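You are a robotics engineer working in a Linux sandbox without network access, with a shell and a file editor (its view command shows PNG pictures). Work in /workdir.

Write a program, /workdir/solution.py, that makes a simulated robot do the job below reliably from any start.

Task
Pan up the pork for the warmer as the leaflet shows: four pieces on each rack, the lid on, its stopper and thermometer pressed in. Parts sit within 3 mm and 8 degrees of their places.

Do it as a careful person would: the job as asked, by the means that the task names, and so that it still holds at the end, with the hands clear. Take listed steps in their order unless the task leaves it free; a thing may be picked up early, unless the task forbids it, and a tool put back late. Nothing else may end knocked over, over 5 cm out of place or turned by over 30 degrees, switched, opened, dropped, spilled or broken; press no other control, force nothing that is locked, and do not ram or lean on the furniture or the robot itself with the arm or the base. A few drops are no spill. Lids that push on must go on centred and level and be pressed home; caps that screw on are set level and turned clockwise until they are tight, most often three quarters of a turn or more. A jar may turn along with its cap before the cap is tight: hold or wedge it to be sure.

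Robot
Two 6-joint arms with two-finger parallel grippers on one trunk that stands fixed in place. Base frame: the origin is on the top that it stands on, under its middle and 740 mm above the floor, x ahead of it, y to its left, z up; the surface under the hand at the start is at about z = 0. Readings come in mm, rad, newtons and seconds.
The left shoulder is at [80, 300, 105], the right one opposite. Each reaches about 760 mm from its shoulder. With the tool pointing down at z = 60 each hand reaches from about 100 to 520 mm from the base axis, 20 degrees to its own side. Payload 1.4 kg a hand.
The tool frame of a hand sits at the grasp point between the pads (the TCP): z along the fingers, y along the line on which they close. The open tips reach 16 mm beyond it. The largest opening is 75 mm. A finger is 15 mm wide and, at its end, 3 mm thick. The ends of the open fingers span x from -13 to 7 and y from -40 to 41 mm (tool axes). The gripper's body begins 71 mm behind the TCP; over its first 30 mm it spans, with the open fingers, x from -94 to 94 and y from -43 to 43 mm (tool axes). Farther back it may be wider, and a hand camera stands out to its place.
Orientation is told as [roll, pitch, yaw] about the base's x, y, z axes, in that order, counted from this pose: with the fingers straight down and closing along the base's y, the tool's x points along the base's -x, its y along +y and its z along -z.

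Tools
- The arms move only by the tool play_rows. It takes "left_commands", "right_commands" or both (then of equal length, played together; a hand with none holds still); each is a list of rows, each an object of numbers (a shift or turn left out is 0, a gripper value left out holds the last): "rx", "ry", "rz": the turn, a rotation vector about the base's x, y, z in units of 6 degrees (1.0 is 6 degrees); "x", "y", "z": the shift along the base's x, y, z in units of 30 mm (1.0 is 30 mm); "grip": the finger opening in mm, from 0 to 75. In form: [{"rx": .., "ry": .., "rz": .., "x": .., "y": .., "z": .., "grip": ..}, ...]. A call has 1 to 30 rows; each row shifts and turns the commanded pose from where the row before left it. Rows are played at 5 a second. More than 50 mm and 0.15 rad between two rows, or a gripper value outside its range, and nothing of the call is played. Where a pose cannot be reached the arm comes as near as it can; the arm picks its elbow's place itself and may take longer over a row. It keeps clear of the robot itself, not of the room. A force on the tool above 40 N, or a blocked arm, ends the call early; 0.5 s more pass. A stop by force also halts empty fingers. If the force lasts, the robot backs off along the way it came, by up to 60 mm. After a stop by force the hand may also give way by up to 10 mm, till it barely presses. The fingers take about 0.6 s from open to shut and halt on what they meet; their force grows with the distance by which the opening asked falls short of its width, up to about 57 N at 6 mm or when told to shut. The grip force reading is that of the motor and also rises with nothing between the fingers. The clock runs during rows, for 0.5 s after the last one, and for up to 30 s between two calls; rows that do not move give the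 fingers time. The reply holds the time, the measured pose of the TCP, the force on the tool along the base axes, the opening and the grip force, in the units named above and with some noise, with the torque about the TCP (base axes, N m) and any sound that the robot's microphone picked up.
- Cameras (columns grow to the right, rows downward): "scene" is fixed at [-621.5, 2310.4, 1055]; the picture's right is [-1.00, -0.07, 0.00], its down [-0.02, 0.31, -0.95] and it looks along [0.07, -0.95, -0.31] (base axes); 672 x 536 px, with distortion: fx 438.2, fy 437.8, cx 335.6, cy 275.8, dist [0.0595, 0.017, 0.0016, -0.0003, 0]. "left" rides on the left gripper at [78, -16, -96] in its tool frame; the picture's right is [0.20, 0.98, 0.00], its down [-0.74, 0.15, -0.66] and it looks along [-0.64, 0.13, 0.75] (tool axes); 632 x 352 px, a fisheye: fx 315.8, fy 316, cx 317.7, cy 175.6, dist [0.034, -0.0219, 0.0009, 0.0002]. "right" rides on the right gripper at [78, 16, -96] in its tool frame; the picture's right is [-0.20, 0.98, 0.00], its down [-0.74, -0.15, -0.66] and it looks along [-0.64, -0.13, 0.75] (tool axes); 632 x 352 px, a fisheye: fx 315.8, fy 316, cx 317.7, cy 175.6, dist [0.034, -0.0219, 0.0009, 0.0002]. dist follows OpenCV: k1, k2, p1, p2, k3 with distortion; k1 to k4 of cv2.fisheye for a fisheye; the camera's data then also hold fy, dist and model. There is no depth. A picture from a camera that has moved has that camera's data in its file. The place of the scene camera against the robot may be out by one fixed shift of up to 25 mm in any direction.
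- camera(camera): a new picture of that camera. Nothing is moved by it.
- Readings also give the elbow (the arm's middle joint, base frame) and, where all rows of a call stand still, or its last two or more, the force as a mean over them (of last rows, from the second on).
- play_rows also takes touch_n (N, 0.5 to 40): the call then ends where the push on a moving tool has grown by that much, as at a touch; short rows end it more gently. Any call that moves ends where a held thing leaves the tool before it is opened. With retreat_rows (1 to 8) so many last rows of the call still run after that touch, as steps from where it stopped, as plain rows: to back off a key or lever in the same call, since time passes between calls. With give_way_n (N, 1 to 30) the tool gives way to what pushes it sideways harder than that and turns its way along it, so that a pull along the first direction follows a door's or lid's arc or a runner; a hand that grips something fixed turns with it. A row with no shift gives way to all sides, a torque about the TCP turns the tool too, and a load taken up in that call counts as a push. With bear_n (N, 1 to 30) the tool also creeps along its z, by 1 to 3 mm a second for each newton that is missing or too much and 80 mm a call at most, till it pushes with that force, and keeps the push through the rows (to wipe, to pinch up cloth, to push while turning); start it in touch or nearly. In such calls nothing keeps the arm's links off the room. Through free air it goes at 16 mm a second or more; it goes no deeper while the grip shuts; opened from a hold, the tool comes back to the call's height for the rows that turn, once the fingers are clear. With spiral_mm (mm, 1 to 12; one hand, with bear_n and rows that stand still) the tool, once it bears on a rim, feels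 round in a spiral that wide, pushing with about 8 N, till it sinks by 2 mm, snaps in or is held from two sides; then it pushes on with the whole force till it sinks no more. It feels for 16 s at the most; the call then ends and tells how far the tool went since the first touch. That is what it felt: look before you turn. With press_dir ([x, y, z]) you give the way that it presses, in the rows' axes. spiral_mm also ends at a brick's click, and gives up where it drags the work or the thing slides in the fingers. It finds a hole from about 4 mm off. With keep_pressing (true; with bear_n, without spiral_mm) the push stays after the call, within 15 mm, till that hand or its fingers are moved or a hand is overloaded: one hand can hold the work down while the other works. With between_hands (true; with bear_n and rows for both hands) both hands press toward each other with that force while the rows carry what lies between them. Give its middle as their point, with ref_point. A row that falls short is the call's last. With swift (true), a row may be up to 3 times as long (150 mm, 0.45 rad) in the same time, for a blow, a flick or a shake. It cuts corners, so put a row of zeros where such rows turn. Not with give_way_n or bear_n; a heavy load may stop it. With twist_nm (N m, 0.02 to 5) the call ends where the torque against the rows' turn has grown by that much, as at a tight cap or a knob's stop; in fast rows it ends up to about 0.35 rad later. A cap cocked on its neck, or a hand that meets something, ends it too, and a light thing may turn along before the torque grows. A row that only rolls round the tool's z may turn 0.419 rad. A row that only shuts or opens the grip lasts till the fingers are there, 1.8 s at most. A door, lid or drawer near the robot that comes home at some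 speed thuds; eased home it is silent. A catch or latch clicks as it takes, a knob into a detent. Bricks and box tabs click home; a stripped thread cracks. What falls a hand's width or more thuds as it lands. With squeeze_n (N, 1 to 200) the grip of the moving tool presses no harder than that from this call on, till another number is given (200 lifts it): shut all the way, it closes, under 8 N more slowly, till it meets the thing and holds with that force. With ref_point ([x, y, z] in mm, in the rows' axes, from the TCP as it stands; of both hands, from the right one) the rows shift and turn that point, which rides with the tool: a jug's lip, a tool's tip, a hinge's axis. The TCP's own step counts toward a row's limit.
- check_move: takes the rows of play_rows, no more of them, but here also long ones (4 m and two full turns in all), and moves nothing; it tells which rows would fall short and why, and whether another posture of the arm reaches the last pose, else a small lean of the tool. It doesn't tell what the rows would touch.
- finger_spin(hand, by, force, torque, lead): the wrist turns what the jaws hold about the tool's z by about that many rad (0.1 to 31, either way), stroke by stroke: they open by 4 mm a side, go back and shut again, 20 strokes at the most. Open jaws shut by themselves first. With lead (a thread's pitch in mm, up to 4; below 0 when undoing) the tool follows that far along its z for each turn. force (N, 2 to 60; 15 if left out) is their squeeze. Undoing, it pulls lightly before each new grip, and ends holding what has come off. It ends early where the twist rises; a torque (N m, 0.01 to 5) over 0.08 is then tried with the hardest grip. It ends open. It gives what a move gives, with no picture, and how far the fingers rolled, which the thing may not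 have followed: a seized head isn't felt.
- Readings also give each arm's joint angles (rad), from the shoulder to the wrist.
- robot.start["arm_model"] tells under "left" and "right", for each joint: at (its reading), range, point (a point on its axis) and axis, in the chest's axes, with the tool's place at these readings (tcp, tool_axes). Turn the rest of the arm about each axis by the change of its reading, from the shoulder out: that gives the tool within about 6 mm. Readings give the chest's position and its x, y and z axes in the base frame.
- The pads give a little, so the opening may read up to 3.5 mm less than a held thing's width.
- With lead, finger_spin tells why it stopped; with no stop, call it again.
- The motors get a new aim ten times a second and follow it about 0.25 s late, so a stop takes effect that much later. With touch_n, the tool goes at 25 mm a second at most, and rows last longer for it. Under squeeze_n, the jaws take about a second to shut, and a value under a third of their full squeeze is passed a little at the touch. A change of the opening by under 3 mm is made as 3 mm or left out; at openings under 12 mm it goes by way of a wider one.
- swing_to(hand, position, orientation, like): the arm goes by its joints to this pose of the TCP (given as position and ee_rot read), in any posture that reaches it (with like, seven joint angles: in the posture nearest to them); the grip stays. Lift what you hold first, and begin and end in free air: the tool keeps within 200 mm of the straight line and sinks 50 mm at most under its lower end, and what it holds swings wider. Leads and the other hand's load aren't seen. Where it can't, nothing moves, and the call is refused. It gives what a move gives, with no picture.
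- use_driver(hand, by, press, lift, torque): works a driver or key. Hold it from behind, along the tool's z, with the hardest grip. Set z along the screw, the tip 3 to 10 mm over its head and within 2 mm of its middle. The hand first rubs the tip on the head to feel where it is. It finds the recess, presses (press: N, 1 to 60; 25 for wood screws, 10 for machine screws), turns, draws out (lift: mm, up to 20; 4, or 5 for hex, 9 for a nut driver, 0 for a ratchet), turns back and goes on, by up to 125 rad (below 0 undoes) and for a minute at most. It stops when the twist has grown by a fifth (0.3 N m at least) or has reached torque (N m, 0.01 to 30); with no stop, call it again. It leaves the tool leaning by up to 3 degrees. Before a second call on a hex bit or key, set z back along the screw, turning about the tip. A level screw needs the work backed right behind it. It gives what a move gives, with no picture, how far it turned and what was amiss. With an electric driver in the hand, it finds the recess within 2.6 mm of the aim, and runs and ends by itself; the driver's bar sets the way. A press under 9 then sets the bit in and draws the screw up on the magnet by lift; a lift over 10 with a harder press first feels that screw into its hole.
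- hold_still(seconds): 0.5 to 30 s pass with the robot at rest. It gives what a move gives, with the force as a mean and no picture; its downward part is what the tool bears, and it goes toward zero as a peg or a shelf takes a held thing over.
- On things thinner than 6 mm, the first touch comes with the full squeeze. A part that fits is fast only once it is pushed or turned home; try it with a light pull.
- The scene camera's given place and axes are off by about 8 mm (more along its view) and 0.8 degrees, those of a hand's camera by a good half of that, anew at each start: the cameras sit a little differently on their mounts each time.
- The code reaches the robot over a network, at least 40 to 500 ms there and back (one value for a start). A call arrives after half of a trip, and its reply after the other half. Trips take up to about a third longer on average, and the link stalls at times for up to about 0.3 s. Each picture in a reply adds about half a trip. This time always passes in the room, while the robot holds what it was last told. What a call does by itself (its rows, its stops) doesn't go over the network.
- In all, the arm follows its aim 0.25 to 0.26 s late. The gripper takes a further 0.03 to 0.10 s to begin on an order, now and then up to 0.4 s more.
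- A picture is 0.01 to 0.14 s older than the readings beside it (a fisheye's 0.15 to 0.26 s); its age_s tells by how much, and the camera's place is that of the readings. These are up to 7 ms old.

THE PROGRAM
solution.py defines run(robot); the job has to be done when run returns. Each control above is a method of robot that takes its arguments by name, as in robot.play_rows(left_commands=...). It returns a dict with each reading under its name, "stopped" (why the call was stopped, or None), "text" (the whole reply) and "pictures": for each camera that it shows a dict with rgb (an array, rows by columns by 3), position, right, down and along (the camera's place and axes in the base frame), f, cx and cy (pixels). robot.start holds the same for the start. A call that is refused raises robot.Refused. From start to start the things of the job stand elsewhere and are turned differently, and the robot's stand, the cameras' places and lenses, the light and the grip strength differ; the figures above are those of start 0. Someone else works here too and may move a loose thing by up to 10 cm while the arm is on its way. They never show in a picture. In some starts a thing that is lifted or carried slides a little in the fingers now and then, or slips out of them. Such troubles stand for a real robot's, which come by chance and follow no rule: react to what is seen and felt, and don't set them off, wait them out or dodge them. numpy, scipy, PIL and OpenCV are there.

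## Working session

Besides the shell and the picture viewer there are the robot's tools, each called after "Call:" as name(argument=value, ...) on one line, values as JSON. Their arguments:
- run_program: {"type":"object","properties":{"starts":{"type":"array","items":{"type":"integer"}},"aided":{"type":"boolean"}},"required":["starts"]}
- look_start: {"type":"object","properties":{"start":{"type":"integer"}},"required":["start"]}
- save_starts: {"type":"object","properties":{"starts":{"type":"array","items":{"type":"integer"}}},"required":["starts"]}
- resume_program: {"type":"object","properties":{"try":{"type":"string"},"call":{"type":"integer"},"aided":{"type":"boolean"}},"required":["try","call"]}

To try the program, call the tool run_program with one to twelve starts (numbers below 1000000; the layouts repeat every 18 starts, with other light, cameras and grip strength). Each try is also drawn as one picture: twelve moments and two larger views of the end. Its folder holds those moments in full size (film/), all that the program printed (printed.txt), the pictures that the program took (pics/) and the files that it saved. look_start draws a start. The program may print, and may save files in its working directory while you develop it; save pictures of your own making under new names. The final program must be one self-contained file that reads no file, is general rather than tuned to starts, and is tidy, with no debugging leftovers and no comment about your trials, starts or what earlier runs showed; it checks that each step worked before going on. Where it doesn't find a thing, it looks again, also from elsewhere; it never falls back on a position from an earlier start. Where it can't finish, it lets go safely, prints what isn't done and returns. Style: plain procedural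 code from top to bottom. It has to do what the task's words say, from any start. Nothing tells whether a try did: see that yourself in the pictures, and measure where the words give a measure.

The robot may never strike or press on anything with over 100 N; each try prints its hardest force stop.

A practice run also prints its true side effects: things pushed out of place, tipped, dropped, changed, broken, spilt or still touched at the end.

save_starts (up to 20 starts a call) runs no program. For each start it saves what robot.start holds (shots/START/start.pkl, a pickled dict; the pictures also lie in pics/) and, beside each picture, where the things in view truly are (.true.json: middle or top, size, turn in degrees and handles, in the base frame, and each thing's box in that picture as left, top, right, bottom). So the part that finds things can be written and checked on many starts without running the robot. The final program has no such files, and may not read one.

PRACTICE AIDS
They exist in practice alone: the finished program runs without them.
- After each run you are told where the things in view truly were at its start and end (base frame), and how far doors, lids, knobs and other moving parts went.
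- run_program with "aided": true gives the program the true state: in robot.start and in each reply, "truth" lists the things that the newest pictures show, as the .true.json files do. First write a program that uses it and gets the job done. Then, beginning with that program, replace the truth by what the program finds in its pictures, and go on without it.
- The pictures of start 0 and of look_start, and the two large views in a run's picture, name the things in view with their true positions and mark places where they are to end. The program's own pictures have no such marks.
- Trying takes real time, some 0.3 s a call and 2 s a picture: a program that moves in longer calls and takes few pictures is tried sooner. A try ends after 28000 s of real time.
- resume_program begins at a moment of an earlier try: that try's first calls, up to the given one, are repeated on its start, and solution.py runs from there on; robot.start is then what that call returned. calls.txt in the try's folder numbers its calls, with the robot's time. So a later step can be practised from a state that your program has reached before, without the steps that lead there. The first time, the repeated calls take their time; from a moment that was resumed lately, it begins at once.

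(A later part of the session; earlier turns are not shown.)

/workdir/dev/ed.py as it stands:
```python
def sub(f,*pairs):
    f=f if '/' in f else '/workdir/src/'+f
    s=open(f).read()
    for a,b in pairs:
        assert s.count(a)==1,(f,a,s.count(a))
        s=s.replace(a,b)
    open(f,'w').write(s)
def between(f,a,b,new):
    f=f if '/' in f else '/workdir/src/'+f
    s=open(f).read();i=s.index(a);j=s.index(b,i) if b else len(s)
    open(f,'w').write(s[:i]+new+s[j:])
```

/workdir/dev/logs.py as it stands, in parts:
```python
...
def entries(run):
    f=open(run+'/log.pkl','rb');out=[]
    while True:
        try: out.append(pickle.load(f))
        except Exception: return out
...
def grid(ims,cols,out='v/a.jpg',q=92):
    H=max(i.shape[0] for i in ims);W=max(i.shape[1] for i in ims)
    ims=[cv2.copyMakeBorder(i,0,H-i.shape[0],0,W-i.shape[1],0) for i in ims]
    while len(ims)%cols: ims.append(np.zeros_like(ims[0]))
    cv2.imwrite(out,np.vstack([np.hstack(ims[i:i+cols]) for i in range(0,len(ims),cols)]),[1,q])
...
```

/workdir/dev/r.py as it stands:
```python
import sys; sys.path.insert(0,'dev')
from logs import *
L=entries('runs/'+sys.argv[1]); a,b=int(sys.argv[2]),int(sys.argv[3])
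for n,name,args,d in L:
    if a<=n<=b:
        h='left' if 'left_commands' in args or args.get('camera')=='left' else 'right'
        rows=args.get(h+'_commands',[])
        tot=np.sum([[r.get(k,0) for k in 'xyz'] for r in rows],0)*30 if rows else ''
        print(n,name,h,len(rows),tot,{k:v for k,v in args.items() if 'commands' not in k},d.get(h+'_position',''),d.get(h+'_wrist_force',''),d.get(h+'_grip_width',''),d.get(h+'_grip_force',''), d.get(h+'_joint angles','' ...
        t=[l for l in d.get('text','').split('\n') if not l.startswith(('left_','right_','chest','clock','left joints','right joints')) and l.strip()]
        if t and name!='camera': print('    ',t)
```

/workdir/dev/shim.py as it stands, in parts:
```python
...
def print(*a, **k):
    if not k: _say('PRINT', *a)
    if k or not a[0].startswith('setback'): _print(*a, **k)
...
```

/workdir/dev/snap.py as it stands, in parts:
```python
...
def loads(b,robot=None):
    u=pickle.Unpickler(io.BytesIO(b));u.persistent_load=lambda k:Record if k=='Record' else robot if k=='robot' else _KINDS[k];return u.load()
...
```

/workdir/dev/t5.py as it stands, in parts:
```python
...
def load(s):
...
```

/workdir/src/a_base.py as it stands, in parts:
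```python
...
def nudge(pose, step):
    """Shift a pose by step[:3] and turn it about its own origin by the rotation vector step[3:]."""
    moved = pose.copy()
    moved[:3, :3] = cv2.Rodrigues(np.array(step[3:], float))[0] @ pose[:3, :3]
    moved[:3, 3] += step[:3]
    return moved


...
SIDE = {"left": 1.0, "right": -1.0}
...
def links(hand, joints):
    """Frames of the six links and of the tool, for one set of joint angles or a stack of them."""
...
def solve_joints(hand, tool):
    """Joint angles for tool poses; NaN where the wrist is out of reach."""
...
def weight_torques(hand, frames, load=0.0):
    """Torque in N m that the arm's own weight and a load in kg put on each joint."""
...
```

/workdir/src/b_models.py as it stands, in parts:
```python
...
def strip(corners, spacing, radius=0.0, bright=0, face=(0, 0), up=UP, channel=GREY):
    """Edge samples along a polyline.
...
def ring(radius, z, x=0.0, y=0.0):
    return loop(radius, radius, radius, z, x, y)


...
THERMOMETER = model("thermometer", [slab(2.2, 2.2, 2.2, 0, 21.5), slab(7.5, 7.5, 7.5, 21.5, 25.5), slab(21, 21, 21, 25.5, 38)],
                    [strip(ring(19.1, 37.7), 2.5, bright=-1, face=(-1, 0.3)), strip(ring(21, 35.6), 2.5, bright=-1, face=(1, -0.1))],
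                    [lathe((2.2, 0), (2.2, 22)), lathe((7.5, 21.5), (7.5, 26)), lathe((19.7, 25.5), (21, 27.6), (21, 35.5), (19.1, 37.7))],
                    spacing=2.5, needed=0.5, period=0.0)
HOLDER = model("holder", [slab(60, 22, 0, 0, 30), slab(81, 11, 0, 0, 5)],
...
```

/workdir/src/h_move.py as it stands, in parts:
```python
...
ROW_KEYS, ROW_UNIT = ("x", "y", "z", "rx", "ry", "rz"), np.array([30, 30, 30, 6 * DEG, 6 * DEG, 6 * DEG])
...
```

```bash
cd /workdir; python3 - <<'E'
import sys; sys.path.insert(0,'dev')
from ed import *
sub('b_models.py',("[strip(ring(19.1, 37.7), 2.5, bright=-1, face=(-1, 0.3)), strip(ring(21, 35.6), 2.5, bright=-1, face=(1, -0.1))]","[strip(ring(19.1, 37.7), 1.2, bright=-1, face=(-1, 0.2)), strip(ring(21, 35.6), 2.5, bright=-1, face=(1, -0.5))]"),
("spacing=2.5, needed=0.5, period=0.0)","spacing=5.0, period=0.0)"))
E
cat dev/logs.py; grep -h "settle" runs/010_start{0,4,13}/dev.txt | head -50; python3 dev/r.py 010_start4 76 86 j
```

```text
import pickle,glob,numpy as np,cv2,os,json
np.set_printoptions(precision=2,suppress=True,linewidth=200)
def entries(run):
    f=open(run+'/log.pkl','rb');out=[]
    while True:
        try: out.append(pickle.load(f))
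        except Exception: return out
def shots(run):
    """camera shots of a logged run: dicts with hand, joints, opening, rgb, truth"""
    out=[];L=entries(run);files=pics(run);k=0
    for n,name,args,d in L:
        if 'left_position' in d: prev=d
        if name=='camera':
            h=args['camera']
            if h=='scene': continue
            out.append(dict(hand=h,joints=np.delete(prev[h+'_joint angles'],2),opening=prev[h+'_grip_width'],rgb=cv2.imread(files[k])[...,::-1].copy(),truth=d.get('truth',[]),n=n,file=files[k],prev=prev));k+=1
    return out
def truth(run):
    """union of all true things seen early in the run"""
    T=[]
    for n,name,args,d in entries(run):
        for t in d.get('truth',[]):
            if not any(t['name']==u['name'] and (t['name']!='pork piece' or np.hypot(*(np.array(t['centre'][:2])-u['centre'][:2]))<25) for u in T): T.append(t)
    return T
def grid(ims,cols,out='v/a.jpg',q=92):
    H=max(i.shape[0] for i in ims);W=max(i.shape[1] for i in ims)
    ims=[cv2.copyMakeBorder(i,0,H-i.shape[0],0,W-i.shape[1],0) for i in ims]
    while len(ims)%cols: ims.append(np.zeros_like(ims[0]))
    cv2.imwrite(out,np.vstack([np.hstack(ims[i:i+cols]) for i in range(0,len(ims),cols)]),[1,q])
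def pics(run): return sorted((f for f in glob.glob(run+'/pics/*t.png') if '/000_' not in f),key=lambda f:int(os.path.basename(f).split('_')[0]))
[53 149s]   settle 4  [-2.2 -1.1 -3. ] [-0.4 -0.6 -0.1] 0.3 deg [-2.0, 0.1, -0.1]
[59 162s]   settle 1  [ 3.8  1.1 -3. ] [ 0.7 -0.9 -1. ] 0.4 deg [0.8, 0.1, -5.0]
[65 172s]   settle 4  [-1.7  0.   3.3] [ 1.8 -1.  -0.5] 0.1 deg [1.1, -0.8, -4.5]
[69 179s]   settle 3  [-0.5  0.6  0.7] [ 0.   0.1 -0.2] 0.2 deg [-0.4, 0.4, -5.0]
[91 229s]   settle 4  [-2.1  2.8  0.1] [-0.7 -0.1 -0.7] 0.2 deg [-0.5, 1.6, 0.1]
[97 243s]   settle 1  [ 1.8 -1.1 -2.4] [ 0.6  1.3 -0.9] 0.4 deg [0.4, 0.1, 0.1]
[103 252s]   settle 4  [-0.7  1.8  1.9] [ 0.4  0.5 -0.1] 0.2 deg [0.8, 0.6, 0.7]
[53 134s]   settle 4  [-1.1  0.6 -2. ] [0.8 0.3 1.9] 0.2 deg [0.5, 0.7, 0.7]
[59 145s]   settle 1  [ 2.1 -0.   3.9] [-1.2 -0.5 -0.2] 0.3 deg [-0.3, -0.5, -4.3]
[62 150s]   settle 1  [-0.9  0.4 -0.3] [-0.1  0.1  0.6] 0.3 deg [0.5, 0.1, -4.4]
[64 153s]   settle 1  [0.9 0.2 1. ] [0.3 0.6 0.3] 0.3 deg [0.8, 0.4, -4.3]
[84 188s]   settle 4  [-1.1 -0.   1.1] [-0.8 -0.5 -4.6] 0.2 deg [-0.1, -0.3, -0.9]
[99 222s]   settle 4  [-1.3  1.1  1.5] [-1.   1.8 -6.1] 0.4 deg [-0.6, 0.1, 0.1]
[114 257s]   settle 4  [-1.   0.9 -0.7] [-1.6 -1.4 -3.5] 0.4 deg [1.0, -0.7, -0.3]
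[126 287s]   settle 1  [-2.6 -2.   1. ] [ 0.  -0.7 -0.2] 0.2 deg [-0.2, 0.5, 0.1]
[132 298s]   settle 1  [2.2 0.7 0.4] [-1.7 -0.5 -1.2] 0.3 deg [0.3, 0.3, 0.6]
[138 306s]   settle 4  [-1.7  1.2  1.2] [ 0.4 -0.2  0.5] 0.3 deg [-0.1, 0.3, 0.3]
[53 123s]   settle 4  [1.6 0.8 5.7] [-1.3 -0.7 -2.7] 0.5 deg [0.6, -0.2, 0.5]
[59 133s]   settle 1  [ 1.7 -1.3 -1.1] [-0.1  0.6  1.6] 0.3 deg [-0.2, 0.0, -4.3]
[64 140s]   settle 3  [-2.  -0.4 -0.8] [-0.2  0.2 -0.4] 0.2 deg [-0.3, 0.0, -4.8]
[67 144s]   settle 2  [ 0.8 -0.6  1.7] [-0.3 -0.2 -0.4] 0.2 deg [-0.1, -0.4, -3.8]
[87 199s]   settle 3  [2.6 1.8 2.6] [-0.7  0.2 -0.6] 0.1 deg [-0.4, 0.3, 0.2]
[93 211s]   settle 1  [ 1.2 -1.9  6.8] [ 1.   0.6 -1.7] 0.2 deg [0.9, 0.8, -0.1]
[99 219s]   settle 4  [-1.1  1.5  0.1] [-0.3 -0.4 -0.3] 0.4 deg [0.5, -0.1, 0.3]
[101 222s]   settle 1  [-0.1  1.4  5.5] [-0.4 -0.2  0.3] 0.3 deg [0.1, -0.1, 0.7]
[117 253s]   settle 3  [ 0.9 -2.3  2.5] [-0.6  0.6 -0.6] 0.2 deg [0.5, 0.0, -1.4]
[123 264s]   settle 1  [ 3.7 -0.   6.8] [-0.4  0.6 -1.5] 0.2 deg [0.2, 0.4, 0.4]
[129 271s]   settle 4  [-1.2  0.8 -0.4] [ 0.3  0.8 -0.2] 0.4 deg [-0.1, -0.7, 0.0]
76 play_rows left 18 [-95.3  -20.15 -25.15] {} [570.8, 66.9, 64.3] [0.4, -0.8, 0.5] 30.5 0.2 [0.405, 0.75, 0.0, 1.126, 0.623, 1.429, -0.241]
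77 camera left 0  {'camera': 'left'}     
78 play_rows left 5 [ 22.86 -24.72 -12.29] {} [593.1, 41.8, 57.7] [-2.8, 2.0, -1.0] 30.5 0.1 [0.429, 0.888, 0.0, 0.92, 0.667, 1.428, -0.243]
79 play_rows left 7 [ 15.51 -12.43 -28.3 ] {'touch_n': 20} [607.8, 29.9, 29.2] [-1.6, 0.1, 0.0] 30.5 0.0 [0.438, 1.019, 0.0, 0.784, 0.677, 1.435, -0.232]
80 camera left 0  {'camera': 'left'}     
81 play_rows left 3 [ 1.05  0.05 -1.08] {} [609.6, 28.7, 28.3] [-3.6, 1.9, -1.4] 30.5 0.0 [0.438, 1.038, 0.0, 0.75, 0.693, 1.435, -0.225]
82 play_rows left 3 [-0.85  1.26 -0.45] {} [609.8, 31.4, 27.3] [3.3, -1.4, 0.6] 30.5 0.1 [0.436, 1.033, 0.0, 0.763, 0.688, 1.445, -0.225]
83 play_rows left 3 [-0.46 -0.76  0.87] {} [608.8, 30.0, 26.3] [0.0, -0.4, -0.1] 30.5 0.1 [0.44, 1.035, 0.0, 0.764, 0.688, 1.445, -0.225]
84 play_rows left 3 [0.42 0.19 2.42] {} [608.1, 29.7, 23.9] [-0.1, -0.3, -0.9] 30.5 0.1 [0.44, 1.025, 0.0, 0.794, 0.663, 1.44, -0.229]
85 play_rows left 1 [0. 0. 0.] {'squeeze_n': 200} [608.4, 30.0, 24.8] [-0.1, 0.5, 0.5] 22.9 55.5 [0.438, 1.018, 0.0, 0.806, 0.653, 1.44, -0.229]
86 play_rows left 1 [0. 0. 0.] {'squeeze_n': 200} [608.3, 29.2, 27.9] [-1.8, 1.3, -1.3] 30.9 0.1 [0.44, 1.021, 0.0, 0.787, 0.67, 1.442, -0.229]
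```

```bash
cd /workdir; cat > dev/fr1.py <<'E'
import sys; sys.path.insert(0,'dev')
from snap import *
def track(run):
    L=entries('runs/'+run);out=[];C={};Q={};load={h:0 for h in SIDE}
    for n,name,a,d in L:
        if 'world' in d:
            w=loads(d['world']);load={h:(w.arms[h].held.kind.mass if w.arms[h].held else 0) for h in SIDE}
        if 'left_position' not in d: continue
        for h in SIDE:
            q=np.delete(d[h+'_joint angles'],2)
            rows=a.get(h+'_commands')
            if h not in C or (rows and d.get('stopped')): C[h]=links(h,q)[6];fresh=1
            elif rows:
                c0=solve_joints(h,C[h])
                for r in rows:
                    prev=C[h];C[h]=nudge(C[h],np.array([r[k] for k in ROW_KEYS])*ROW_UNIT)
                c=solve_joints(h,C[h])
                out.append(dict(n=n,h=h,c=c,c0=c0,q=q,q0=Q[h],rows=len(rows),g=weight_torques(h,links(h,q)),op=d[h+'_grip_width'],gf=d[h+'_grip_force'],f=d[h+'_wrist_force'],opts=[k for k in a if 'commands' not in k],t=d['clock']))
            Q[h]=q
    return out
if __name__=='__main__':
    for e in track(sys.argv[1]):
        if int(sys.argv[2])<=e['n']<=int(sys.argv[3]): print(e['n'],e['h'][0],e['rows'],'dc',(1000*(e['c']-e['c0'])).round().astype(int),'dq',(1000*(e['q']-e['q0'])).round().astype(int),'c-q',(1000*(e['c']-e['q'])).round().astype(int),e['g'].round(1),e['gf'])
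E
OMP_NUM_THREADS=1 python3 dev/fr1.py 010_start4 40 100
```

```text
41 l 11 dc [-804  107 -210   -4 -311  405] dq [-808  104 -206  -10 -313  397] c-q [-4  3 -1 -2 -2  1] [ 0.   3.9  4.7  0.4 -0.3 -0. ] 0.1
43 l 24 dc [  462   789  -854  -104 -1179  3076] dq [  455   787  -848  -108 -1178  3071] c-q [ 3  5 -7  2 -3  6] [ 0.  10.   4.8  0.6  0.2  0. ] 0.1
45 l 6 dc [ 212 -427  837 -349  594  -22] dq [ 215 -411  820 -342  590  -12] c-q [  0 -11  11  -6   1  -4] [ 0.   7.5  5.3  0.6 -0.  -0. ] 0.0
47 l 5 dc [ -37   48   53 -113  -11  -40] dq [ -33   36   54 -110   -5  -38] c-q [-4  1  9 -8 -4 -6] [ 0.   7.8  5.3  0.6 -0.   0. ] 0.2
48 l 7 dc [ -7  76  17 -84  -6  -1] dq [ -9  75  21 -84  -7  -4] c-q [-3  1  5 -9 -3 -3] [ 0.   8.3  5.3  0.6 -0.  -0. ] 0.1
50 l 3 dc [ 1 -1 -3 -2  0  2] dq [ 0  0  0 -9  2  0] c-q [-2  0  2 -2 -5 -1] [ 0.   8.3  5.3  0.6 -0.   0. ] 0.0
51 l 3 dc [ 1 -1 -3  7 -1  2] dq [4 0 0 0 0 2] c-q [-4 -1 -1  6 -6 -1] [ 0.   8.3  5.3  0.6 -0.  -0. ] 0.0
52 l 3 dc [ 1 -1 -3  7 -1  1] dq [-4  0 -5 14 -4 -2] c-q [ 1 -2  0 -1 -3  2] [ 0.   8.3  5.3  0.6 -0.  -0. ] 0.1
53 l 3 dc [ 1 -1  2 -7  2  2] dq [ 4  0 -7  0  2  5] c-q [-2 -4  9 -8 -3 -1] [ 0.   8.3  5.3  0.6 -0.  -0. ] 0.1
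54 l 1 dc [0 0 0 0 0 0] dq [ 0  0  0  5  0 -1] c-q [ -2  -4   9 -13  -3   0] [ 0.   8.3  5.3  0.6 -0.  -0. ] 55.2
55 l 3 dc [  0 -25 -20 -49 -18   9] dq [-2 -2  4 -8  0 -2] c-q [  0 -27 -15 -54 -21  11] [ 0.   8.3  5.3  0.6 -0.  -0. ] 54.9
56 l 6 dc [   0   -4 -173  177    0    0] dq [   0    2 -168  179    0    0] c-q [ -1 -33 -20 -56 -21  11] [ 0.   8.4  5.3  0.6 -0.  -0. ] 54.9
57 l 13 dc [ -66 -783  523  262  -24  -44] dq [ -65 -787  511  268  -19  -37] c-q [ -2 -29  -8 -62 -26   4] [ 0.   1.9  5.1  0.6 -0.  -0. ] 54.8
59 l 3 dc [ -7  -2  14  -2 -11 -26] dq [ -1 -10  20  -6  -4 -21] c-q [ -7 -21 -14 -58 -33  -1] [ 0.   1.8  5.1  0.6 -0.  -0. ] 55.3
60 l 6 dc [  -5  -28  161 -129   -6   -4] dq [  -6  -27  160 -125   -5  -10] c-q [ -6 -22 -14 -61 -34   5] [ 0.   1.8  5.2  0.6  0.  -0. ] 55.2
62 l 3 dc [ 2  0  1 -5  1  5] dq [-3 -1  0 -4 -7  0] c-q [ -2 -21 -13 -62 -27  11] [ 0.   1.8  5.2  0.6  0.  -0. ] 54.5
63 l 5 dc [  5  -8  57 -49   8   5] dq [  0  -7  56 -52   0   2] c-q [  4 -22 -12 -59 -19  14] [0.  1.8 5.3 0.6 0.  0. ] 54.9
64 l 3 dc [ 5 -1  2  4  8  5] dq [ 3 -4  5 -2  4  0] c-q [  6 -19 -15 -53 -15  18] [0.  1.8 5.3 0.6 0.  0. ] 54.7
65 l 3 dc [ 0 13 19 48 20 -9] dq [4 0 2 2 5 7] c-q [ 2 -6  2 -7  0  2] [ 0.   1.8  5.2  0.6 -0.   0. ] 54.5
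66 l 1 dc [0 0 0 0 0 0] dq [ 0  0  0 -2  0  0] c-q [ 2 -6  2 -5  0  2] [ 0.   1.8  5.3  0.6 -0.  -0. ] 0.0
67 l 5 dc [ -6 -27 -75 103  -3  -6] dq [ -2 -26 -71  94   0   1] c-q [-3 -7 -2  4 -3 -4] [ 0.   1.5  5.2  0.6 -0.  -0. ] 0.2
68 l 5 dc [  74  -28 -140  170   34   65] dq [  68  -31 -138  171   28   58] c-q [ 4 -5 -4  3  3  3] [ 0.   1.   4.9  0.6 -0.   0. ] 0.0
70 l 7 dc [-347  157 -241   84 -231  329] dq [-335  150 -241   81 -218  333] c-q [ -8   2  -4   6 -10  -1] [0.  1.9 4.7 0.6 0.1 0. ] 0.0
72 l 14 dc [1442 -233   83 -177  613 -439] dq [1428 -231   78 -173  595 -440] c-q [6 0 1 2 9 0] [ 0.   0.2  4.7  0.9 -0.1  0. ] 0.0
74 l 15 dc [-807 1433 -743 -624 -252  461] dq [-800 1430 -747 -615 -241  460] c-q [-1  3  5 -8 -3  1] [ 0.  11.6  5.6  0.9 -0.1  0. ] 0.0
76 l 18 dc [   90  -110   127    54  -307 -2117] dq [   86   -95   121    51  -306 -2109] c-q [  3 -12  11  -4  -3  -7] [ 0.  11.   5.5  0.8  0.1  0. ] 0.2
78 l 5 dc [  24  152 -212   45    4    5] dq [  24  138 -206   44   -1   -2] c-q [ 3  2  4 -3  1  0] [ 0.  11.8  5.5  0.8  0.1  0. ] 0.1
79 l 7 dc [  10  139 -150   18   11   15] dq [   9  131 -136   10    7   11] c-q [  4  10 -10   5   5   4] [ 0.  12.4  5.5  0.8  0.1 -0. ] 0.0
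81 l 3 dc [ 0  7 -9  2  4  5] dq [  0  19 -34  16   0   7] c-q [ 4 -2 15 -9 10  2] [ 0.  12.5  5.5  0.8  0.1  0. ] 0.0
82 l 3 dc [  0 -12  25 -14   4  -2] dq [-2 -5 13 -5 10  0] c-q [  6  -9  27 -18   4   0] [ 0.  12.5  5.5  0.8  0.1  0. ] 0.1
83 l 3 dc [ 0 -7 12 -9 -6 -2] dq [4 2 1 0 0 0] c-q [  2 -18  38 -27  -1  -2] [ 0.  12.5  5.5  0.8  0.1  0. ] 0.1
84 l 3 dc [-2 -9 11 -9 -6 -2] dq [  0 -10  30 -25  -5  -4] c-q [  0 -17  19 -11  -2   0] [ 0.  12.5  5.5  0.8  0.1 -0. ] 0.1
85 l 1 dc [0 0 0 0 0 0] dq [ -2  -7  12 -10   0   0] c-q [  2 -10   7  -1  -2   0] [ 0.  12.4  5.5  0.8  0.1  0. ] 55.5
86 l 1 dc [0 0 0 0 0 0] dq [  2   3 -19  17   2   0] c-q [  0 -13  26 -18  -4   0] [ 0.  12.4  5.5  0.8  0.1  0. ] 0.1
87 l 5 dc [  -8 -102  113  -10   -5   -7] dq [ -5 -94 110 -12  -2  -1] c-q [ -3 -20  29 -16  -7  -6] [ 0.  12.   5.5  0.8  0.1 -0. ] 0.0
88 l 6 dc [ -29 -199  257  -57  -18  -22] dq [ -30 -203  267  -63  -18  -20] c-q [ -2 -17  19 -11  -7  -8] [ 0.  10.9  5.5  0.8  0.1 -0. ] 0.0
89 l 19 dc [ -94  100  -87 -142  289 2190] dq [ -94   86  -82 -141  278 2182] c-q [ -2  -2  14 -12   4   0] [ 0.  11.5  5.7  1.  -0.  -0. ] 0.2
91 l 16 dc [  238   -75    57   165   135 -1668] dq [  230   -65    61   160   131 -1660] c-q [  5 -12  10  -7   8  -9] [ 0.  11.   5.5  0.8 -0.1 -0. ] 0.0
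93 l 5 dc [ -12  166 -245   68   -1  -25] dq [  -5  152 -239   65    5  -26] c-q [-2  2  4 -4  2 -7] [ 0.  11.9  5.5  0.8 -0.1 -0. ] 0.0
94 l 7 dc [ -23  141 -154   21  -12   -8] dq [ -25  131 -138   16  -14  -14] c-q [ -1  12 -12   1   4  -1] [ 0.  12.4  5.5  0.8 -0.1 -0. ] 0.0
96 l 3 dc [ -1  10 -14   2  -6  -3] dq [  0  12 -19   1   0   0] c-q [-1 11 -7  2 -1 -4] [ 0.  12.5  5.5  0.8 -0.1  0. ] 0.0
97 l 3 dc [-1 -2  6  0 -5 -3] dq [-3  4 -2  0 -9 -3] c-q [ 1  5  1  2  2 -4] [ 0.  12.5  5.5  0.8 -0.1  0. ] 0.2
98 l 3 dc [ 2 -6  8  0  3  0] dq [  2   8 -17  18   0   0] c-q [  1  -9  26 -15   6  -4] [ 0.  12.5  5.5  0.8 -0.1  0. ] 0.0
99 l 3 dc [  2 -13  24 -17   3   0] dq [  1 -17  52 -35   2   0] c-q [ 2 -5 -2  3  7 -3] [ 0.  12.5  5.5  0.8 -0.1 -0. ] 0.1
100 l 1 dc [0 0 0 0 0 0] dq [0 0 0 0 2 0] c-q [ 2 -5 -2  3  5 -3] [ 0.  12.5  5.5  0.8 -0.1 -0. ] 55.1
```

```bash
cd /workdir; cat > dev/fr2.py <<'E'
import sys; sys.path.insert(0,'dev')
from snap import *
from fr1 import track
R=[]
for n,name,a,d in entries('runs/010_start4'):
    if 'left_position' in d:
        for h in SIDE:
            q=np.delete(d[h+'_joint angles'],2);T=links(h,q)[6]
            R.append(np.r_[T[:3,3]-d[h+'_position']])
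R=np.array(R);print(R.mean(0),R.std(0),np.abs(R).max(0))
Z=[];S=[]
for run in ['010_start%d'%k for k in (0,1,3,4,5,10,13,15,16)]+['009_start%d'%k for k in (2,4,5,8)]:
    for e in track(run):
        dc=e['c']-e['c0'];dq=e['q']-e['q0']
        if np.abs(dc).max()<1e-6: Z.append(np.r_[dq*1000,e['gf']])
        elif e['rows']==3 and np.abs(dc).max()<.02: S.append(np.r_[dc,dq]*1000)
Z=np.array(Z);S=np.array(S);print(len(Z),Z[Z[:,6]<3,:6].std(0),len(S))
np.save('v/S.npy',S)
import matplotlib; matplotlib.use('Agg'); import matplotlib.pyplot as P
f,ax=P.subplots(2,3,figsize=(15,9))
for j,a in enumerate(ax.flat): a.plot(S[:,j]+np.random.uniform(-.2,.2,len(S)),S[:,6+j]+np.random.uniform(-.3,.3,len(S)),'.',ms=3);a.grid();a.set_xlim(-15,15);a.set_ylim(-25,25)
P.savefig('v/a.png',dpi=80)
E
OMP_NUM_THREADS=1 python3 dev/fr2.py
```

```text
[ 0.09 -0.06  0.04] [0.2  0.25 0.28] [0.44 0.82 0.87]Traceback (most recent call last):
  File "/workdir/dev/fr2.py", line 13, in <module>
    for e in track(run):
             ~~~~~^^^^^
  File "/workdir/dev/fr1.py", line 16, in track
    prev=C[h];C[h]=nudge(C[h],np.array([r[k] for k in ROW_KEYS])*ROW_UNIT)
                                        ~^^^
KeyError: 'x'
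```

```bash
cd /workdir; sed -i 's/r\[k\] for k in ROW_KEYS/r.get(k,0) for k in ROW_KEYS/' dev/fr1.py; OMP_NUM_THREADS=1 python3 dev/fr2.py 2>&1 | tail -3
```

```text
    import matplotlib; matplotlib.use('Agg'); import matplotlib.pyplot as P
    ^^^^^^^^^^^^^^^^^
ModuleNotFoundError: No module named 'matplotlib'
```

```bash
cd /workdir; cat > dev/fr3.py <<'E'
import numpy as np
np.set_printoptions(precision=2,suppress=True,linewidth=200)
S=np.load('v/S.npy');print(len(S))
for j in range(6):
    print('joint',j)
    for a,b in ((0,.5),(.5,1.5),(1.5,3),(3,6),(6,10),(10,20)):
        m=(np.abs(S[:,j])>=a)&(np.abs(S[:,j])<b);y=S[m,6+j]*np.sign(S[m,j])
        if m.sum()>5: print('  ',a,b,m.sum(),'mean %.1f sd %.1f'%(y.mean(),y.std()),'zero %.2f'%(np.abs(y)<.5).mean(),'back %.2f'%(y<-1.5).mean())
E
python3 dev/fr3.py; sed -i '/matplotlib/,$d' dev/fr2.py; OMP_NUM_THREADS=1 python3 dev/fr2.py
```

```text
1046
joint 0
   0 0.5 148 mean 0.1 sd 2.6 zero 0.44 back 0.20
   0.5 1.5 255 mean 0.7 sd 2.2 zero 0.40 back 0.14
   1.5 3 314 mean 1.8 sd 2.4 zero 0.26 back 0.08
   3 6 230 mean 3.4 sd 2.7 zero 0.10 back 0.02
   6 10 72 mean 7.3 sd 3.7 zero 0.01 back 0.00
   10 20 27 mean 14.8 sd 5.3 zero 0.00 back 0.00
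joint 1
   0 0.5 93 mean 0.6 sd 2.3 zero 0.61 back 0.10
   0.5 1.5 175 mean 0.6 sd 2.8 zero 0.51 back 0.15
   1.5 3 222 mean 0.7 sd 2.7 zero 0.45 back 0.14
   3 6 338 mean 2.2 sd 3.7 zero 0.36 back 0.08
   6 10 168 mean 4.7 sd 4.7 zero 0.17 back 0.06
   10 20 50 mean 10.5 sd 5.9 zero 0.04 back 0.00
joint 2
   0 0.5 51 mean -0.0 sd 3.2 zero 0.27 back 0.31
   0.5 1.5 191 mean 0.7 sd 3.8 zero 0.53 back 0.14
   1.5 3 212 mean 1.2 sd 3.7 zero 0.42 back 0.13
   3 6 304 mean 3.2 sd 4.9 zero 0.32 back 0.08
   6 10 170 mean 6.8 sd 6.3 zero 0.13 back 0.02
   10 20 118 mean 12.3 sd 8.7 zero 0.03 back 0.03
joint 3
   0 0.5 83 mean 0.7 sd 4.4 zero 0.40 back 0.18
   0.5 1.5 155 mean 0.4 sd 2.9 zero 0.43 back 0.20
   1.5 3 186 mean 1.9 sd 4.5 zero 0.30 back 0.19
   3 6 308 mean 3.1 sd 4.6 zero 0.26 back 0.10
   6 10 186 mean 6.2 sd 6.0 zero 0.13 back 0.05
   10 20 128 mean 8.5 sd 8.8 zero 0.10 back 0.10
joint 4
   0 0.5 158 mean 0.3 sd 1.9 zero 0.63 back 0.11
   0.5 1.5 261 mean 0.4 sd 2.4 zero 0.59 back 0.12
   1.5 3 251 mean 1.3 sd 2.8 zero 0.56 back 0.06
   3 6 239 mean 3.2 sd 3.7 zero 0.32 back 0.03
   6 10 96 mean 5.9 sd 4.8 zero 0.10 back 0.02
   10 20 41 mean 7.3 sd 5.9 zero 0.15 back 0.02
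joint 5
   0 0.5 165 mean 0.1 sd 2.2 zero 0.56 back 0.17
   0.5 1.5 221 mean 0.6 sd 2.5 zero 0.49 back 0.15
   1.5 3 265 mean 1.5 sd 2.6 zero 0.45 back 0.07
   3 6 265 mean 3.3 sd 3.8 zero 0.29 back 0.04
   6 10 101 mean 6.4 sd 4.2 zero 0.11 back 0.00
   10 20 29 mean 11.1 sd 4.6 zero 0.03 back 0.00
[ 0.09 -0.06  0.04] [0.2  0.25 0.28] [0.44 0.82 0.87]
280 [ 2.08  4.43  6.13 17.1   5.43  4.03] 1046
```

```bash
cd /workdir; cat > solution.py <<'E'
import numpy as np
np.set_printoptions(precision=1,suppress=True,linewidth=250)
def run(robot):
    def seq(name,n,f):
        P=np.array([[*r['left_position'],*(1000*np.array(r['left_ee_rot']))] for r in (f(i) for i in range(n))])
        d=np.diff(P,axis=0)
        print(name,'sd',P.std(0),'step sd',d.std(0),'still',(np.abs(d[:,:3]).max(1)<.25).mean().round(2),'mean',P.mean(0));print('   x',P[:20,0]-P[:,0].mean());print('   y',P[:20,1]-P[:,1].mean())
    robot.play_rows(left_commands=[{'x':.3,'y':-1}]*4)
    seq('zero1',40,lambda i:robot.play_rows(left_commands=[{'x':0}]))
    seq('zero4',25,lambda i:robot.play_rows(left_commands=[{'x':0}]*4))
    seq('hold',10,lambda i:robot.hold_still(seconds=.5))
    seq('tiny1',40,lambda i:robot.play_rows(left_commands=[{'x':.001*(-1)**i}]))
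    seq('tiny1+0',40,lambda i:robot.play_rows(left_commands=[{'x':.001*(-1)**i},{'x':0}]))
    seq('tiny touch',30,lambda i:robot.play_rows(left_commands=[{'x':.001*(-1)**i}],touch_n=30))
    seq('grip',20,lambda i:robot.play_rows(left_commands=[{'grip':40+20*(i%2)}]))
    seq('other',10,lambda i:robot.play_rows(right_commands=[{'x':.1*(-1)**i}]))
    seq('updown',25,lambda i:robot.play_rows(left_commands=[{'z':.5}]*2+[{'z':-.5}]*2+[{'x':0}]))
    seq('giveway',25,lambda i:robot.play_rows(left_commands=[{'x':.001*(-1)**i}],give_way_n=30))
    seq('swift',25,lambda i:robot.play_rows(left_commands=[{'x':.001*(-1)**i}],swift=True))
E
```

```text
(no output)
```

Call:
run_program(starts=[0], aided=true)

```text
start 0: the program ran to its end; ended at 385 s after 291 calls; force stops 0; side effects: none; picture: runs/011_start0/film.png
truly, at the start (base frame, mm): small roaster pan middle [322.0, 311.0, 30.0], turned 178.0 degrees; low pan rack middle [93.0, 589.0, 21.0], turned 66.0 degrees; tall pan rack middle [427.0, 593.0, 47.0], turned -95.0 degrees; pork piece middle [273.0, 111.0, 20.0], turned 32.0 degrees; pork piece middle [232.0, -60.0, 38.0], turned 20.0 degrees; pork piece middle [328.0, -310.0, 20.0], turned 170.0 degrees; pork piece middle [406.0, -16.0, 38.0], turned 124.0 degrees; pork piece middle [630.0, -56.0, 20.0], turned 136.0 degrees; pork piece middle [469.0, -287.0, 29.0], turned -88.0 degrees; pork piece middle [219.0, -235.0, 38.0], turned -117.0 degrees; pork piece middle [535.0, -161.0, 20.0], turned -12.0 degrees; domed pan lid middle [635.0, 196.0, 57.0], turned 81.0 degrees; vent stopper middle [394.0, -203.0, 33.0], turned 7.0 degrees; pan thermometer middle [537.0, -70.0, 23.0], turned -90.0 degrees; cooling grate middle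 [342.0, -100.0, 9.0], turned -90.0 degrees; leaflet middle [648.0, 627.0, 133.0], turned -87.0 degrees
truly, at the end (base frame, mm): small roaster pan middle [322.0, 311.0, 30.0], turned 178.0 degrees; low pan rack middle [93.0, 589.0, 21.0], turned 66.0 degrees; tall pan rack middle [427.0, 593.0, 47.0], turned -95.0 degrees; pork piece middle [273.0, 111.0, 20.0], turned 32.0 degrees; pork piece middle [232.0, -60.0, 38.0], turned 20.0 degrees; pork piece middle [328.0, -310.0, 20.0], turned 170.0 degrees; pork piece middle [406.0, -16.0, 38.0], turned 124.0 degrees; pork piece middle [630.0, -56.0, 20.0], turned 136.0 degrees; pork piece middle [469.0, -287.0, 29.0], turned -88.0 degrees; pork piece middle [219.0, -235.0, 38.0], turned -117.0 degrees; pork piece middle [535.0, -161.0, 20.0], turned -12.0 degrees; domed pan lid middle [635.0, 196.0, 57.0], turned 81.0 degrees; vent stopper middle [394.0, -203.0, 33.0], turned 7.0 degrees; pan thermometer middle [537.0, -70.0, 23.0], turned -90.0 degrees; cooling grate middle [342.0, -100.0, 9.0], turned -90.0 degrees
0.1 -0.1 -0.1 -0.1]
hold sd [0. 0. 0. 0. 0. 0.] step sd [0. 0. 0. 0. 0. 0.] still 1.0 mean [432.9 178.1 100.7  -5.   16.    0. ]
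   x [0. 0. 0. 0. 0. 0. 0. 0. 0. 0.]
   y [ 0.1  0.1 -0.  -0.  -0.  -0.  -0.  -0.  -0.  -0. ]
tiny1 sd [0.1 0.1 0.1 0.  0.  0. ] step sd [0. 0. 0. 0. 0. 0.] still 1.0 mean [433.  178.  100.5  -5.   16.    0. ]
   x [-0.1 -0.1 -0.1 -0.1 -0.1 -0.1 -0.1 -0.1  0.   0.   0.   0.   0.   0.   0.   0.   0.   0.   0.   0. ]
   y [0.1 0.1 0.1 0.1 0.1 0.1 0.1 0.1 0.1 0.1 0.1 0.1 0.1 0.1 0.1 0.1 0.1 0.1 0.1 0.1]
tiny1+0 sd [0.  0.  0.1 0.  0.  0. ] step sd [0. 0. 0. 0. 0. 0.] still 1.0 mean [433.1 177.8 100.2  -5.   16.    0. ]
   x [0. 0. 0. 0. 0. 0. 0. 0. 0. 0. 0. 0. 0. 0. 0. 0. 0. 0. 0. 0.]
   y [0. 0. 0. 0. 0. 0. 0. 0. 0. 0. 0. 0. 0. 0. 0. 0. 0. 0. 0. 0.]
tiny touch sd [0.  0.  0.  0.  0.3 0. ] step sd [0.  0.  0.  0.  0.2 0. ] still 1.0 mean [433.1 177.8 100.   -5.   16.1   0. ]
   x [-0. -0. -0. -0. -0. -0. -0. -0. -0. -0. -0. -0. -0. -0. -0. -0. -0. -0. -0. -0.]
   y [-0. -0. -0. -0. -0. -0. -0. -0. -0. -0. -0. -0. -0. -0. -0. -0. -0. -0. -0. -0.]
grip sd [0.1 0.1 0.1 0.  0.5 0.7] step sd [0.1 0.2 0.1 0.  0.7 1.1] still 0.89 mean [432.8 177.9  99.8  -5.   17.1   0.3]
   x [ 0.2  0.4  0.3  0.2  0.2  0.1 -0.  -0.  -0.  -0.  -0.  -0.1 -0.1 -0.1 -0.1 -0.  -0.  -0.  -0.  -0.1]
   y [-0.1  0.1 -0.2 -0.  -0.2  0.2 -0.   0.2 -0.   0.2 -0.   0.2 -0.   0.2 -0.  -0.   0.2 -0.   0.2 -0. ]
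other sd [0. 0. 0. 0. 0. 0.] step sd [0. 0. 0. 0. 0. 0.] still 1.0 mean [432.7 177.9  99.7  -5.   17.    0. ]
   x [0. 0. 0. 0. 0. 0. 0. 0. 0. 0.]
   y [-0. -0. -0. -0. -0. -0. -0. -0. -0. -0.]
updown sd [ 5.9  1.5 13.4  7.2 21.5  1.3] step sd [1.3 0.6 1.2 1.  3.4 1.5] still 0.08 mean [436.2 176.5 132.8 -31.3 -72.4   2.2]
   x [10.1  9.8 10.6  6.3  5.9  5.5  3.9  3.4  1.1  1.8  1.7  1.5 -1.  -1.4 -1.6 -0.4 -2.6 -3.1 -3.8 -4.3]
   y [-2.5 -3.4 -1.6 -1.2 -1.3 -1.2 -0.4 -0.9 -0.7 -0.7 -0.1 -0.5  0.3 -0.5  0.3  0.5  1.   0.5  1.1  1.2]
giveway sd [0.  0.  0.2 0.  0.6 0. ] step sd [0.  0.  0.  0.  0.4 0. ] still 1.0 mean [ 427.7  178.7  154.8  -45.  -111.9    5. ]
   x [0. 0. 0. 0. 0. 0. 0. 0. 0. 0. 0. 0. 0. 0. 0. 0. 0. 0. 0. 0.]
   y [0.1 0.  0.  0.  0.  0.  0.  0.  0.  0.  0.  0.  0.  0.  0.  0.  0.  0.  0.  0. ]
swift sd [0.1 0.  0.1 0.  0.  0. ] step sd [0. 0. 0. 0. 0. 0.] still 1.0 mean [ 427.6  178.6  155.4  -45.  -113.     5. ]
   x [0. 0. 0. 0. 0. 0. 0. 0. 0. 0. 0. 0. 0. 0. 0. 0. 0. 0. 0. 0.]
   y [0. 0. 0. 0. 0. 0. 0. 0. 0. 0. 0. 0. 0. 0. 0. 0. 0. 0. 0. 0.]
```

```bash
cd /workdir; cat > solution.py <<'E'
import numpy as np
np.set_printoptions(precision=1,suppress=True,linewidth=250)
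def run(robot):
    out=open('e.txt','w')
    def seq(name,ax,steps,rows):
        r0=robot.hold_still(seconds=.5);P=[]
        for s in steps:
            r=robot.play_rows(left_commands=[{ax:s/30*k} for k in rows]);P.append([*(np.array(r['left_position'])-r0['left_position']),*(1000*(np.delete(r['left_joint angles'],2)-np.delete(r0['left_joint angles'],2)))])
        P=np.array(P);print(name,ax,rows,file=out);print(' c',np.cumsum(steps),file=out)
        for k in range(3): print(' ','xyz'[k],P[:,k],file=out)
    robot.play_rows(left_commands=[{'x':.3,'y':-1,'z':-.3}]*4)
    for ax in 'yxz':
        seq('small',ax,[.3]*10+[-.3]*14,[1])
        seq('mm',ax,[1]*8+[-1]*12+[1]*4,[1])
        seq('mm3',ax,[1]*8+[-1]*12+[1]*4,[.5,.5,0])
        seq('3mm',ax,[3,3,-3,-3]*5,[.5,.5,0])
E
```

```text
(no output)
```

Call:
run_program(starts=[0], aided=true)

```text
start 0: the program ran to its end; ended at 409 s after 289 calls; force stops 0; side effects: pork pan is still touched; picture: runs/012_start0/film.png
truly, at the start (base frame, mm): small roaster pan middle [322.0, 311.0, 30.0], turned 178.0 degrees; low pan rack middle [93.0, 589.0, 21.0], turned 66.0 degrees; tall pan rack middle [427.0, 593.0, 47.0], turned -95.0 degrees; pork piece middle [273.0, 111.0, 20.0], turned 32.0 degrees; pork piece middle [232.0, -60.0, 38.0], turned 20.0 degrees; pork piece middle [328.0, -310.0, 20.0], turned 170.0 degrees; pork piece middle [406.0, -16.0, 38.0], turned 124.0 degrees; pork piece middle [630.0, -56.0, 20.0], turned 136.0 degrees; pork piece middle [469.0, -287.0, 29.0], turned -88.0 degrees; pork piece middle [219.0, -235.0, 38.0], turned -117.0 degrees; pork piece middle [535.0, -161.0, 20.0], turned -12.0 degrees; domed pan lid middle [635.0, 196.0, 57.0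], turned 81.0 degrees; vent stopper middle [394.0, -203.0, 33.0], turned 7.0 degrees; pan thermometer middle [537.0, -70.0, 23.0], turned -90.0 degrees; cooling grate middle [342.0, -100.0, 9.0], turned -90.0 degrees; leaflet middle [648.0, 627.0, 133.0], turned -87.0 degrees
truly, at the end (base frame, mm): small roaster pan middle [323.0, 307.0, 30.0], turned 177.0 degrees; low pan rack middle [93.0, 589.0, 21.0], turned 66.0 degrees; tall pan rack middle [427.0, 593.0, 47.0], turned -95.0 degrees; pork piece middle [273.0, 111.0, 20.0], turned 32.0 degrees; pork piece middle [232.0, -60.0, 38.0], turned 20.0 degrees; pork piece middle [328.0, -310.0, 20.0], turned 170.0 degrees; pork piece middle [406.0, -16.0, 38.0], turned 124.0 degrees; pork piece middle [630.0, -56.0, 20.0], turned 136.0 degrees; pork piece middle [469.0, -287.0, 29.0], turned -88.0 degrees; pork piece middle [219.0, -235.0, 38.0], turned -117.0 degrees; pork piece middle [535.0, -161.0, 20.0], turned -12.0 degrees; domed pan lid middle [635.0, 196.0, 57.0], turned 81.0 degrees; vent stopper middle [394.0, -203.0, 33.0], turned 7.0 degrees; pan thermometer middle [537.0, -70.0, 23.0], turned -90.0 degrees; cooling grate middle [342.0, -100.0, 9.0], turned -90.0 degrees
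```

```bash
cd /workdir; cat runs/012_start0/e.txt
```

```text
small y [1]
 c [ 0.3  0.6  0.9  1.2  1.5  1.8  2.1  2.4  2.7  3.   2.7  2.4  2.1  1.8  1.5  1.2  0.9  0.6  0.3 -0.  -0.3 -0.6 -0.9 -1.2]
  x [0.1 0.2 0.2 0.2 0.3 0.3 0.6 0.6 0.6 0.9 0.8 0.6 0.7 0.4 0.5 0.9 0.9 0.8 0.8 0.7 0.7 0.7 0.6 0.2]
  y [-0.2 -0.1 -0.2 -0.2 -0.2 -0.2  1.1 -0.1  0.1 -0.3  0.2  0.   0.1 -0.1 -0.1 -0.4 -0.3 -0.3 -0.6 -0.5 -0.5 -0.5 -0.5 -0.9]
  z [-0.1 -0.2 -0.2 -0.2 -0.2 -0.2 -0.5 -0.4 -0.4 -0.1 -0.5 -0.7 -0.6 -0.8 -0.7 -0.3 -0.3 -0.4 -0.4 -0.5 -0.5 -0.5 -0.3 -0.3]
mm y [1]
 c [ 1  2  3  4  5  6  7  8  7  6  5  4  3  2  1  0 -1 -2 -3 -4 -3 -2 -1  0]
  x [ 0.6  0.4  0.6  0.7  0.8  0.9  0.8  0.2 -0.1 -0.3 -0.4 -0.5 -0.8 -0.5 -0.2  0.   0.  -0.6 -0.5 -0.8 -0.7 -0.6 -0.2 -0.6]
  y [ 0.   0.2  1.4  0.2  1.6  2.5  2.9  3.2  3.1  2.7  2.3  2.1  0.9  0.8  0.3  0.2 -0.1 -0.9 -1.2 -1.8 -1.7 -1.7 -1.7 -1.1]
  z [ 0.3  0.  -0.3  0.  -0.8 -1.4 -1.4 -2.7 -2.6 -2.8 -2.9 -2.9 -2.7 -2.8 -1.3 -1.4 -1.4 -0.9 -0.9 -0.9 -0.9 -0.3 -0.3 -1.3]
mm3 y [0.5, 0.5, 0]
 c [ 1  2  3  4  5  6  7  8  7  6  5  4  3  2  1  0 -1 -2 -3 -4 -3 -2 -1  0]
  x [0.3 0.5 0.6 0.5 0.5 0.5 0.5 1.  1.5 1.5 2.9 2.9 2.8 2.4 2.4 2.1 1.9 1.7 2.  2.2 2.3 2.4 2.1 2.1]
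  y [ 0.6  1.2  1.9  2.5  2.8  2.8  4.6  5.6  4.5  3.8  3.1  3.   2.6  1.5  1.2  0.4  0.3 -0.1 -0.2 -0.7 -0.6 -0.5 -0.5 -0.2]
  z [-0.1 -0.4 -0.7 -1.2 -1.6 -1.6 -3.7 -3.6 -2.2 -2.3 -1.2 -1.2 -1.1 -1.1 -1.1  0.4  0.3  0.3  0.7  0.7  0.8  0.7  0.8  0.2]
3mm y [0.5, 0.5, 0]
 c [3 6 3 0 3 6 3 0 3 6 3 0 3 6 3 0 3 6 3 0]
  x [-0.7 -1.  -1.6 -0.5  0.   0.3  0.6  0.6  0.3  0.3  0.1  0.8  1.3  0.4  0.9  0.1  0.1  0.4 -0.2  0.3]
  y [1.6 2.9 2.2 0.4 2.2 3.5 2.1 0.4 2.2 3.5 2.7 0.9 1.8 3.4 1.6 0.4 0.7 4.1 2.6 0.5]
  z [-1.2 -2.1 -2.  -0.6 -0.4 -1.1 -0.4  0.2 -0.6 -1.3 -1.6  0.4  0.3 -1.1 -0.2 -0.2  0.2 -1.5 -1.5 -0.1]
small x [1]
 c [ 0.3  0.6  0.9  1.2  1.5  1.8  2.1  2.4  2.7  3.   2.7  2.4  2.1  1.8  1.5  1.2  0.9  0.6  0.3 -0.  -0.3 -0.6 -0.9 -1.2]
  x [ 0.   0.   0.   0.5  0.8  0.4  0.4  0.5  0.5  0.7  0.8  1.1  1.   0.8  0.8  0.6  0.6  0.6  0.   0.  -0.8 -0.9 -0.9 -0.9]
  y [ 0.  -0.1 -0.1 -0.1 -0.3 -0.2 -0.2  0.  -0.4 -0.4 -0.4  0.  -0.5  0.2  0.1 -0.2 -0.2 -0.2  0.1  0.   0.4  0.4  0.4  0.4]
  z [ 0.   0.   0.   0.5  0.7  0.6  0.6  0.5  0.5  0.5  0.5  0.6  0.2 -0.2 -0.4 -0.5 -0.4 -0.4 -0.7 -0.8 -2.2 -2.2 -2.2 -2.2]
mm x [1]
 c [ 1  2  3  4  5  6  7  8  7  6  5  4  3  2  1  0 -1 -2 -3 -4 -3 -2 -1  0]
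  x [-0.1  1.4  2.   2.   2.3  2.4  2.7  2.8  2.9  3.7  3.1  2.   1.8  1.5  1.  -0.7 -1.1 -1.4 -2.1 -4.  -4.1 -3.2 -1.7 -1.3]
  y [ 0.  -0.8 -1.  -1.   0.  -0.4  0.1  0.   0.4 -0.2 -0.5 -0.7 -0.5 -0.2 -0.4  0.  -0.7 -0.5 -0.4 -0.8 -0.9 -0.8 -0.9 -1. ]
  z [ 0.   2.2  2.7  2.8  2.5  2.6  2.6  2.6  3.1  2.7  1.7  0.7  0.4  0.2 -0.3 -1.1 -0.9 -1.  -0.7 -1.1 -1.  -0.5  1.3  1.8]
mm3 x [0.5, 0.5, 0]
 c [ 1  2  3  4  5  6  7  8  7  6  5  4  3  2  1  0 -1 -2 -3 -4 -3 -2 -1  0]
  x [ 0.   0.6  0.9  1.1  2.3  2.6  3.4  3.7  3.9  3.   3.   2.8  2.8  1.5  1.2  1.2  0.  -0.5 -0.9 -2.6 -2.7 -2.2 -1.1  1.4]
  y [ 0.   0.2  0.3  0.5  0.2  0.3  0.4  0.5  0.3 -0.4  0.5  0.8  0.9  0.   0.3  0.2  0.1  0.4  0.4  0.8  0.5  0.3  0.3 -0.2]
  z [ 0.1  0.6  0.5  0.6  1.9  1.9  1.8  1.7  1.8  0.4 -0.7 -1.  -1.4 -1.9 -1.9 -1.9 -1.7 -2.  -1.8 -2.1 -2.2 -1.8 -0.9  1.6]
3mm x [0.5, 0.5, 0]
 c [3 6 3 0 3 6 3 0 3 6 3 0 3 6 3 0 3 6 3 0]
  x [ 0.3  1.5  1.2 -0.6  1.3  1.8  0.9 -1.3  1.3  2.8  1.4 -1.   1.6  2.5  2.  -0.7 -0.1  3.3  0.9 -1.8]
  y [ 1.   0.5  1.   0.5 -0.1  0.5 -0.3  0.6  0.5  1.2  0.7  0.7 -0.1  0.3  0.   0.4  0.5 -0.3  0.5  0.9]
  z [-0.2  0.4 -1.8 -3.1 -0.7 -0.5 -1.6 -4.2 -1.  -0.6 -2.6 -5.  -1.2 -1.2 -2.4 -4.4 -3.8 -0.4 -4.6 -5.8]
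small z [1]
 c [ 0.3  0.6  0.9  1.2  1.5  1.8  2.1  2.4  2.7  3.   2.7  2.4  2.1  1.8  1.5  1.2  0.9  0.6  0.3 -0.  -0.3 -0.6 -0.9 -1.2]
  x [0.1 0.9 1.2 1.7 1.9 1.9 1.2 1.2 1.5 1.5 1.6 1.6 1.5 1.9 1.4 1.4 1.3 1.3 0.2 1.2 1.  1.  1.3 1.3]
  y [ 0.  -1.1 -0.7 -0.6 -0.4 -0.4 -1.4 -1.  -0.9 -1.  -1.  -1.  -1.8 -1.1 -0.6 -0.6 -0.9 -0.9 -1.4 -0.7 -1.  -1.  -1.5 -1. ]
  z [0.  1.8 2.  3.3 3.5 3.4 4.1 3.8 4.5 4.6 4.6 4.6 5.  4.9 4.1 4.1 4.  4.  3.1 2.4 2.3 2.4 2.2 2.2]
mm z [1]
 c [ 1  2  3  4  5  6  7  8  7  6  5  4  3  2  1  0 -1 -2 -3 -4 -3 -2 -1  0]
  x [-0.5 -0.3 -0.1  0.2 -0.3 -0.1  0.1  0.8  0.1  0.1 -0.2  0.3  0.7 -0.3 -0.5  0.2  0.  -1.2 -1.3 -1.3 -1.6 -1.8 -1.7 -0.6]
  y [-0.6  0.4 -0.4  0.1  0.2  0.3 -0.2  0.  -0.1  0.2 -0.2  0.   0.6  0.1 -0.1  0.1 -0.3  0.3  0.3  0.5  0.3  0.5  0.4  0.1]
  z [ 0.5  0.1  1.5  2.6  3.   3.5  4.9  6.8  5.8  5.7  4.4  4.2  3.   1.4  1.2  0.6  0.3 -2.  -2.1 -3.3 -3.2 -3.1 -2.3 -0.7]
mm3 z [0.5, 0.5, 0]
 c [ 1  2  3  4  5  6  7  8  7  6  5  4  3  2  1  0 -1 -2 -3 -4 -3 -2 -1  0]
  x [ 0.8  1.4  1.   0.6  0.   0.6  0.9  0.9  1.1  0.6  0.9 -0.1 -0.2  0.  -0.5 -0.5 -0.1 -0.1 -0.1 -1.2 -1.5  0.  -0.2  0. ]
  y [-0.2  0.  -0.6 -0.4  0.1 -0.3 -0.7 -0.3 -0.5 -0.5 -0.4 -0.5 -0.4 -0.1 -0.2 -0.2 -0.3 -0.1  0.   0.2  0.2  0.3  0.4  1.5]
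  z [ 1.2  3.2  4.   3.6  3.8  6.   7.8  8.5  8.5  7.5  6.1  4.6  4.4  3.1  1.4  1.4  1.   0.8  0.1 -2.6 -2.5 -0.8 -0.6 -0.1]
3mm z [0.5, 0.5, 0]
 c [3 6 3 0 3 6 3 0 3 6 3 0 3 6 3 0 3 6 3 0]
  x [ 0.4  1.1  1.9  1.5  1.3  0.4  0.9  0.4 -0.3  1.2  0.8  1.1  0.4 -0.1  0.4  0.7 -0.1  0.   0.3 -0.1]
  y [-0.6 -0.8 -1.2 -1.3 -0.1 -0.4 -0.5 -0.8 -0.1 -0.7 -0.6 -0.9 -1.1 -0.3 -0.6 -0.5 -0.7  0.9 -1.  -0.7]
  z [2.6 6.7 6.2 3.4 3.8 4.9 4.5 1.7 1.4 5.2 3.3 2.3 2.3 4.3 3.2 0.8 1.4 3.  2.7 0.6]
```

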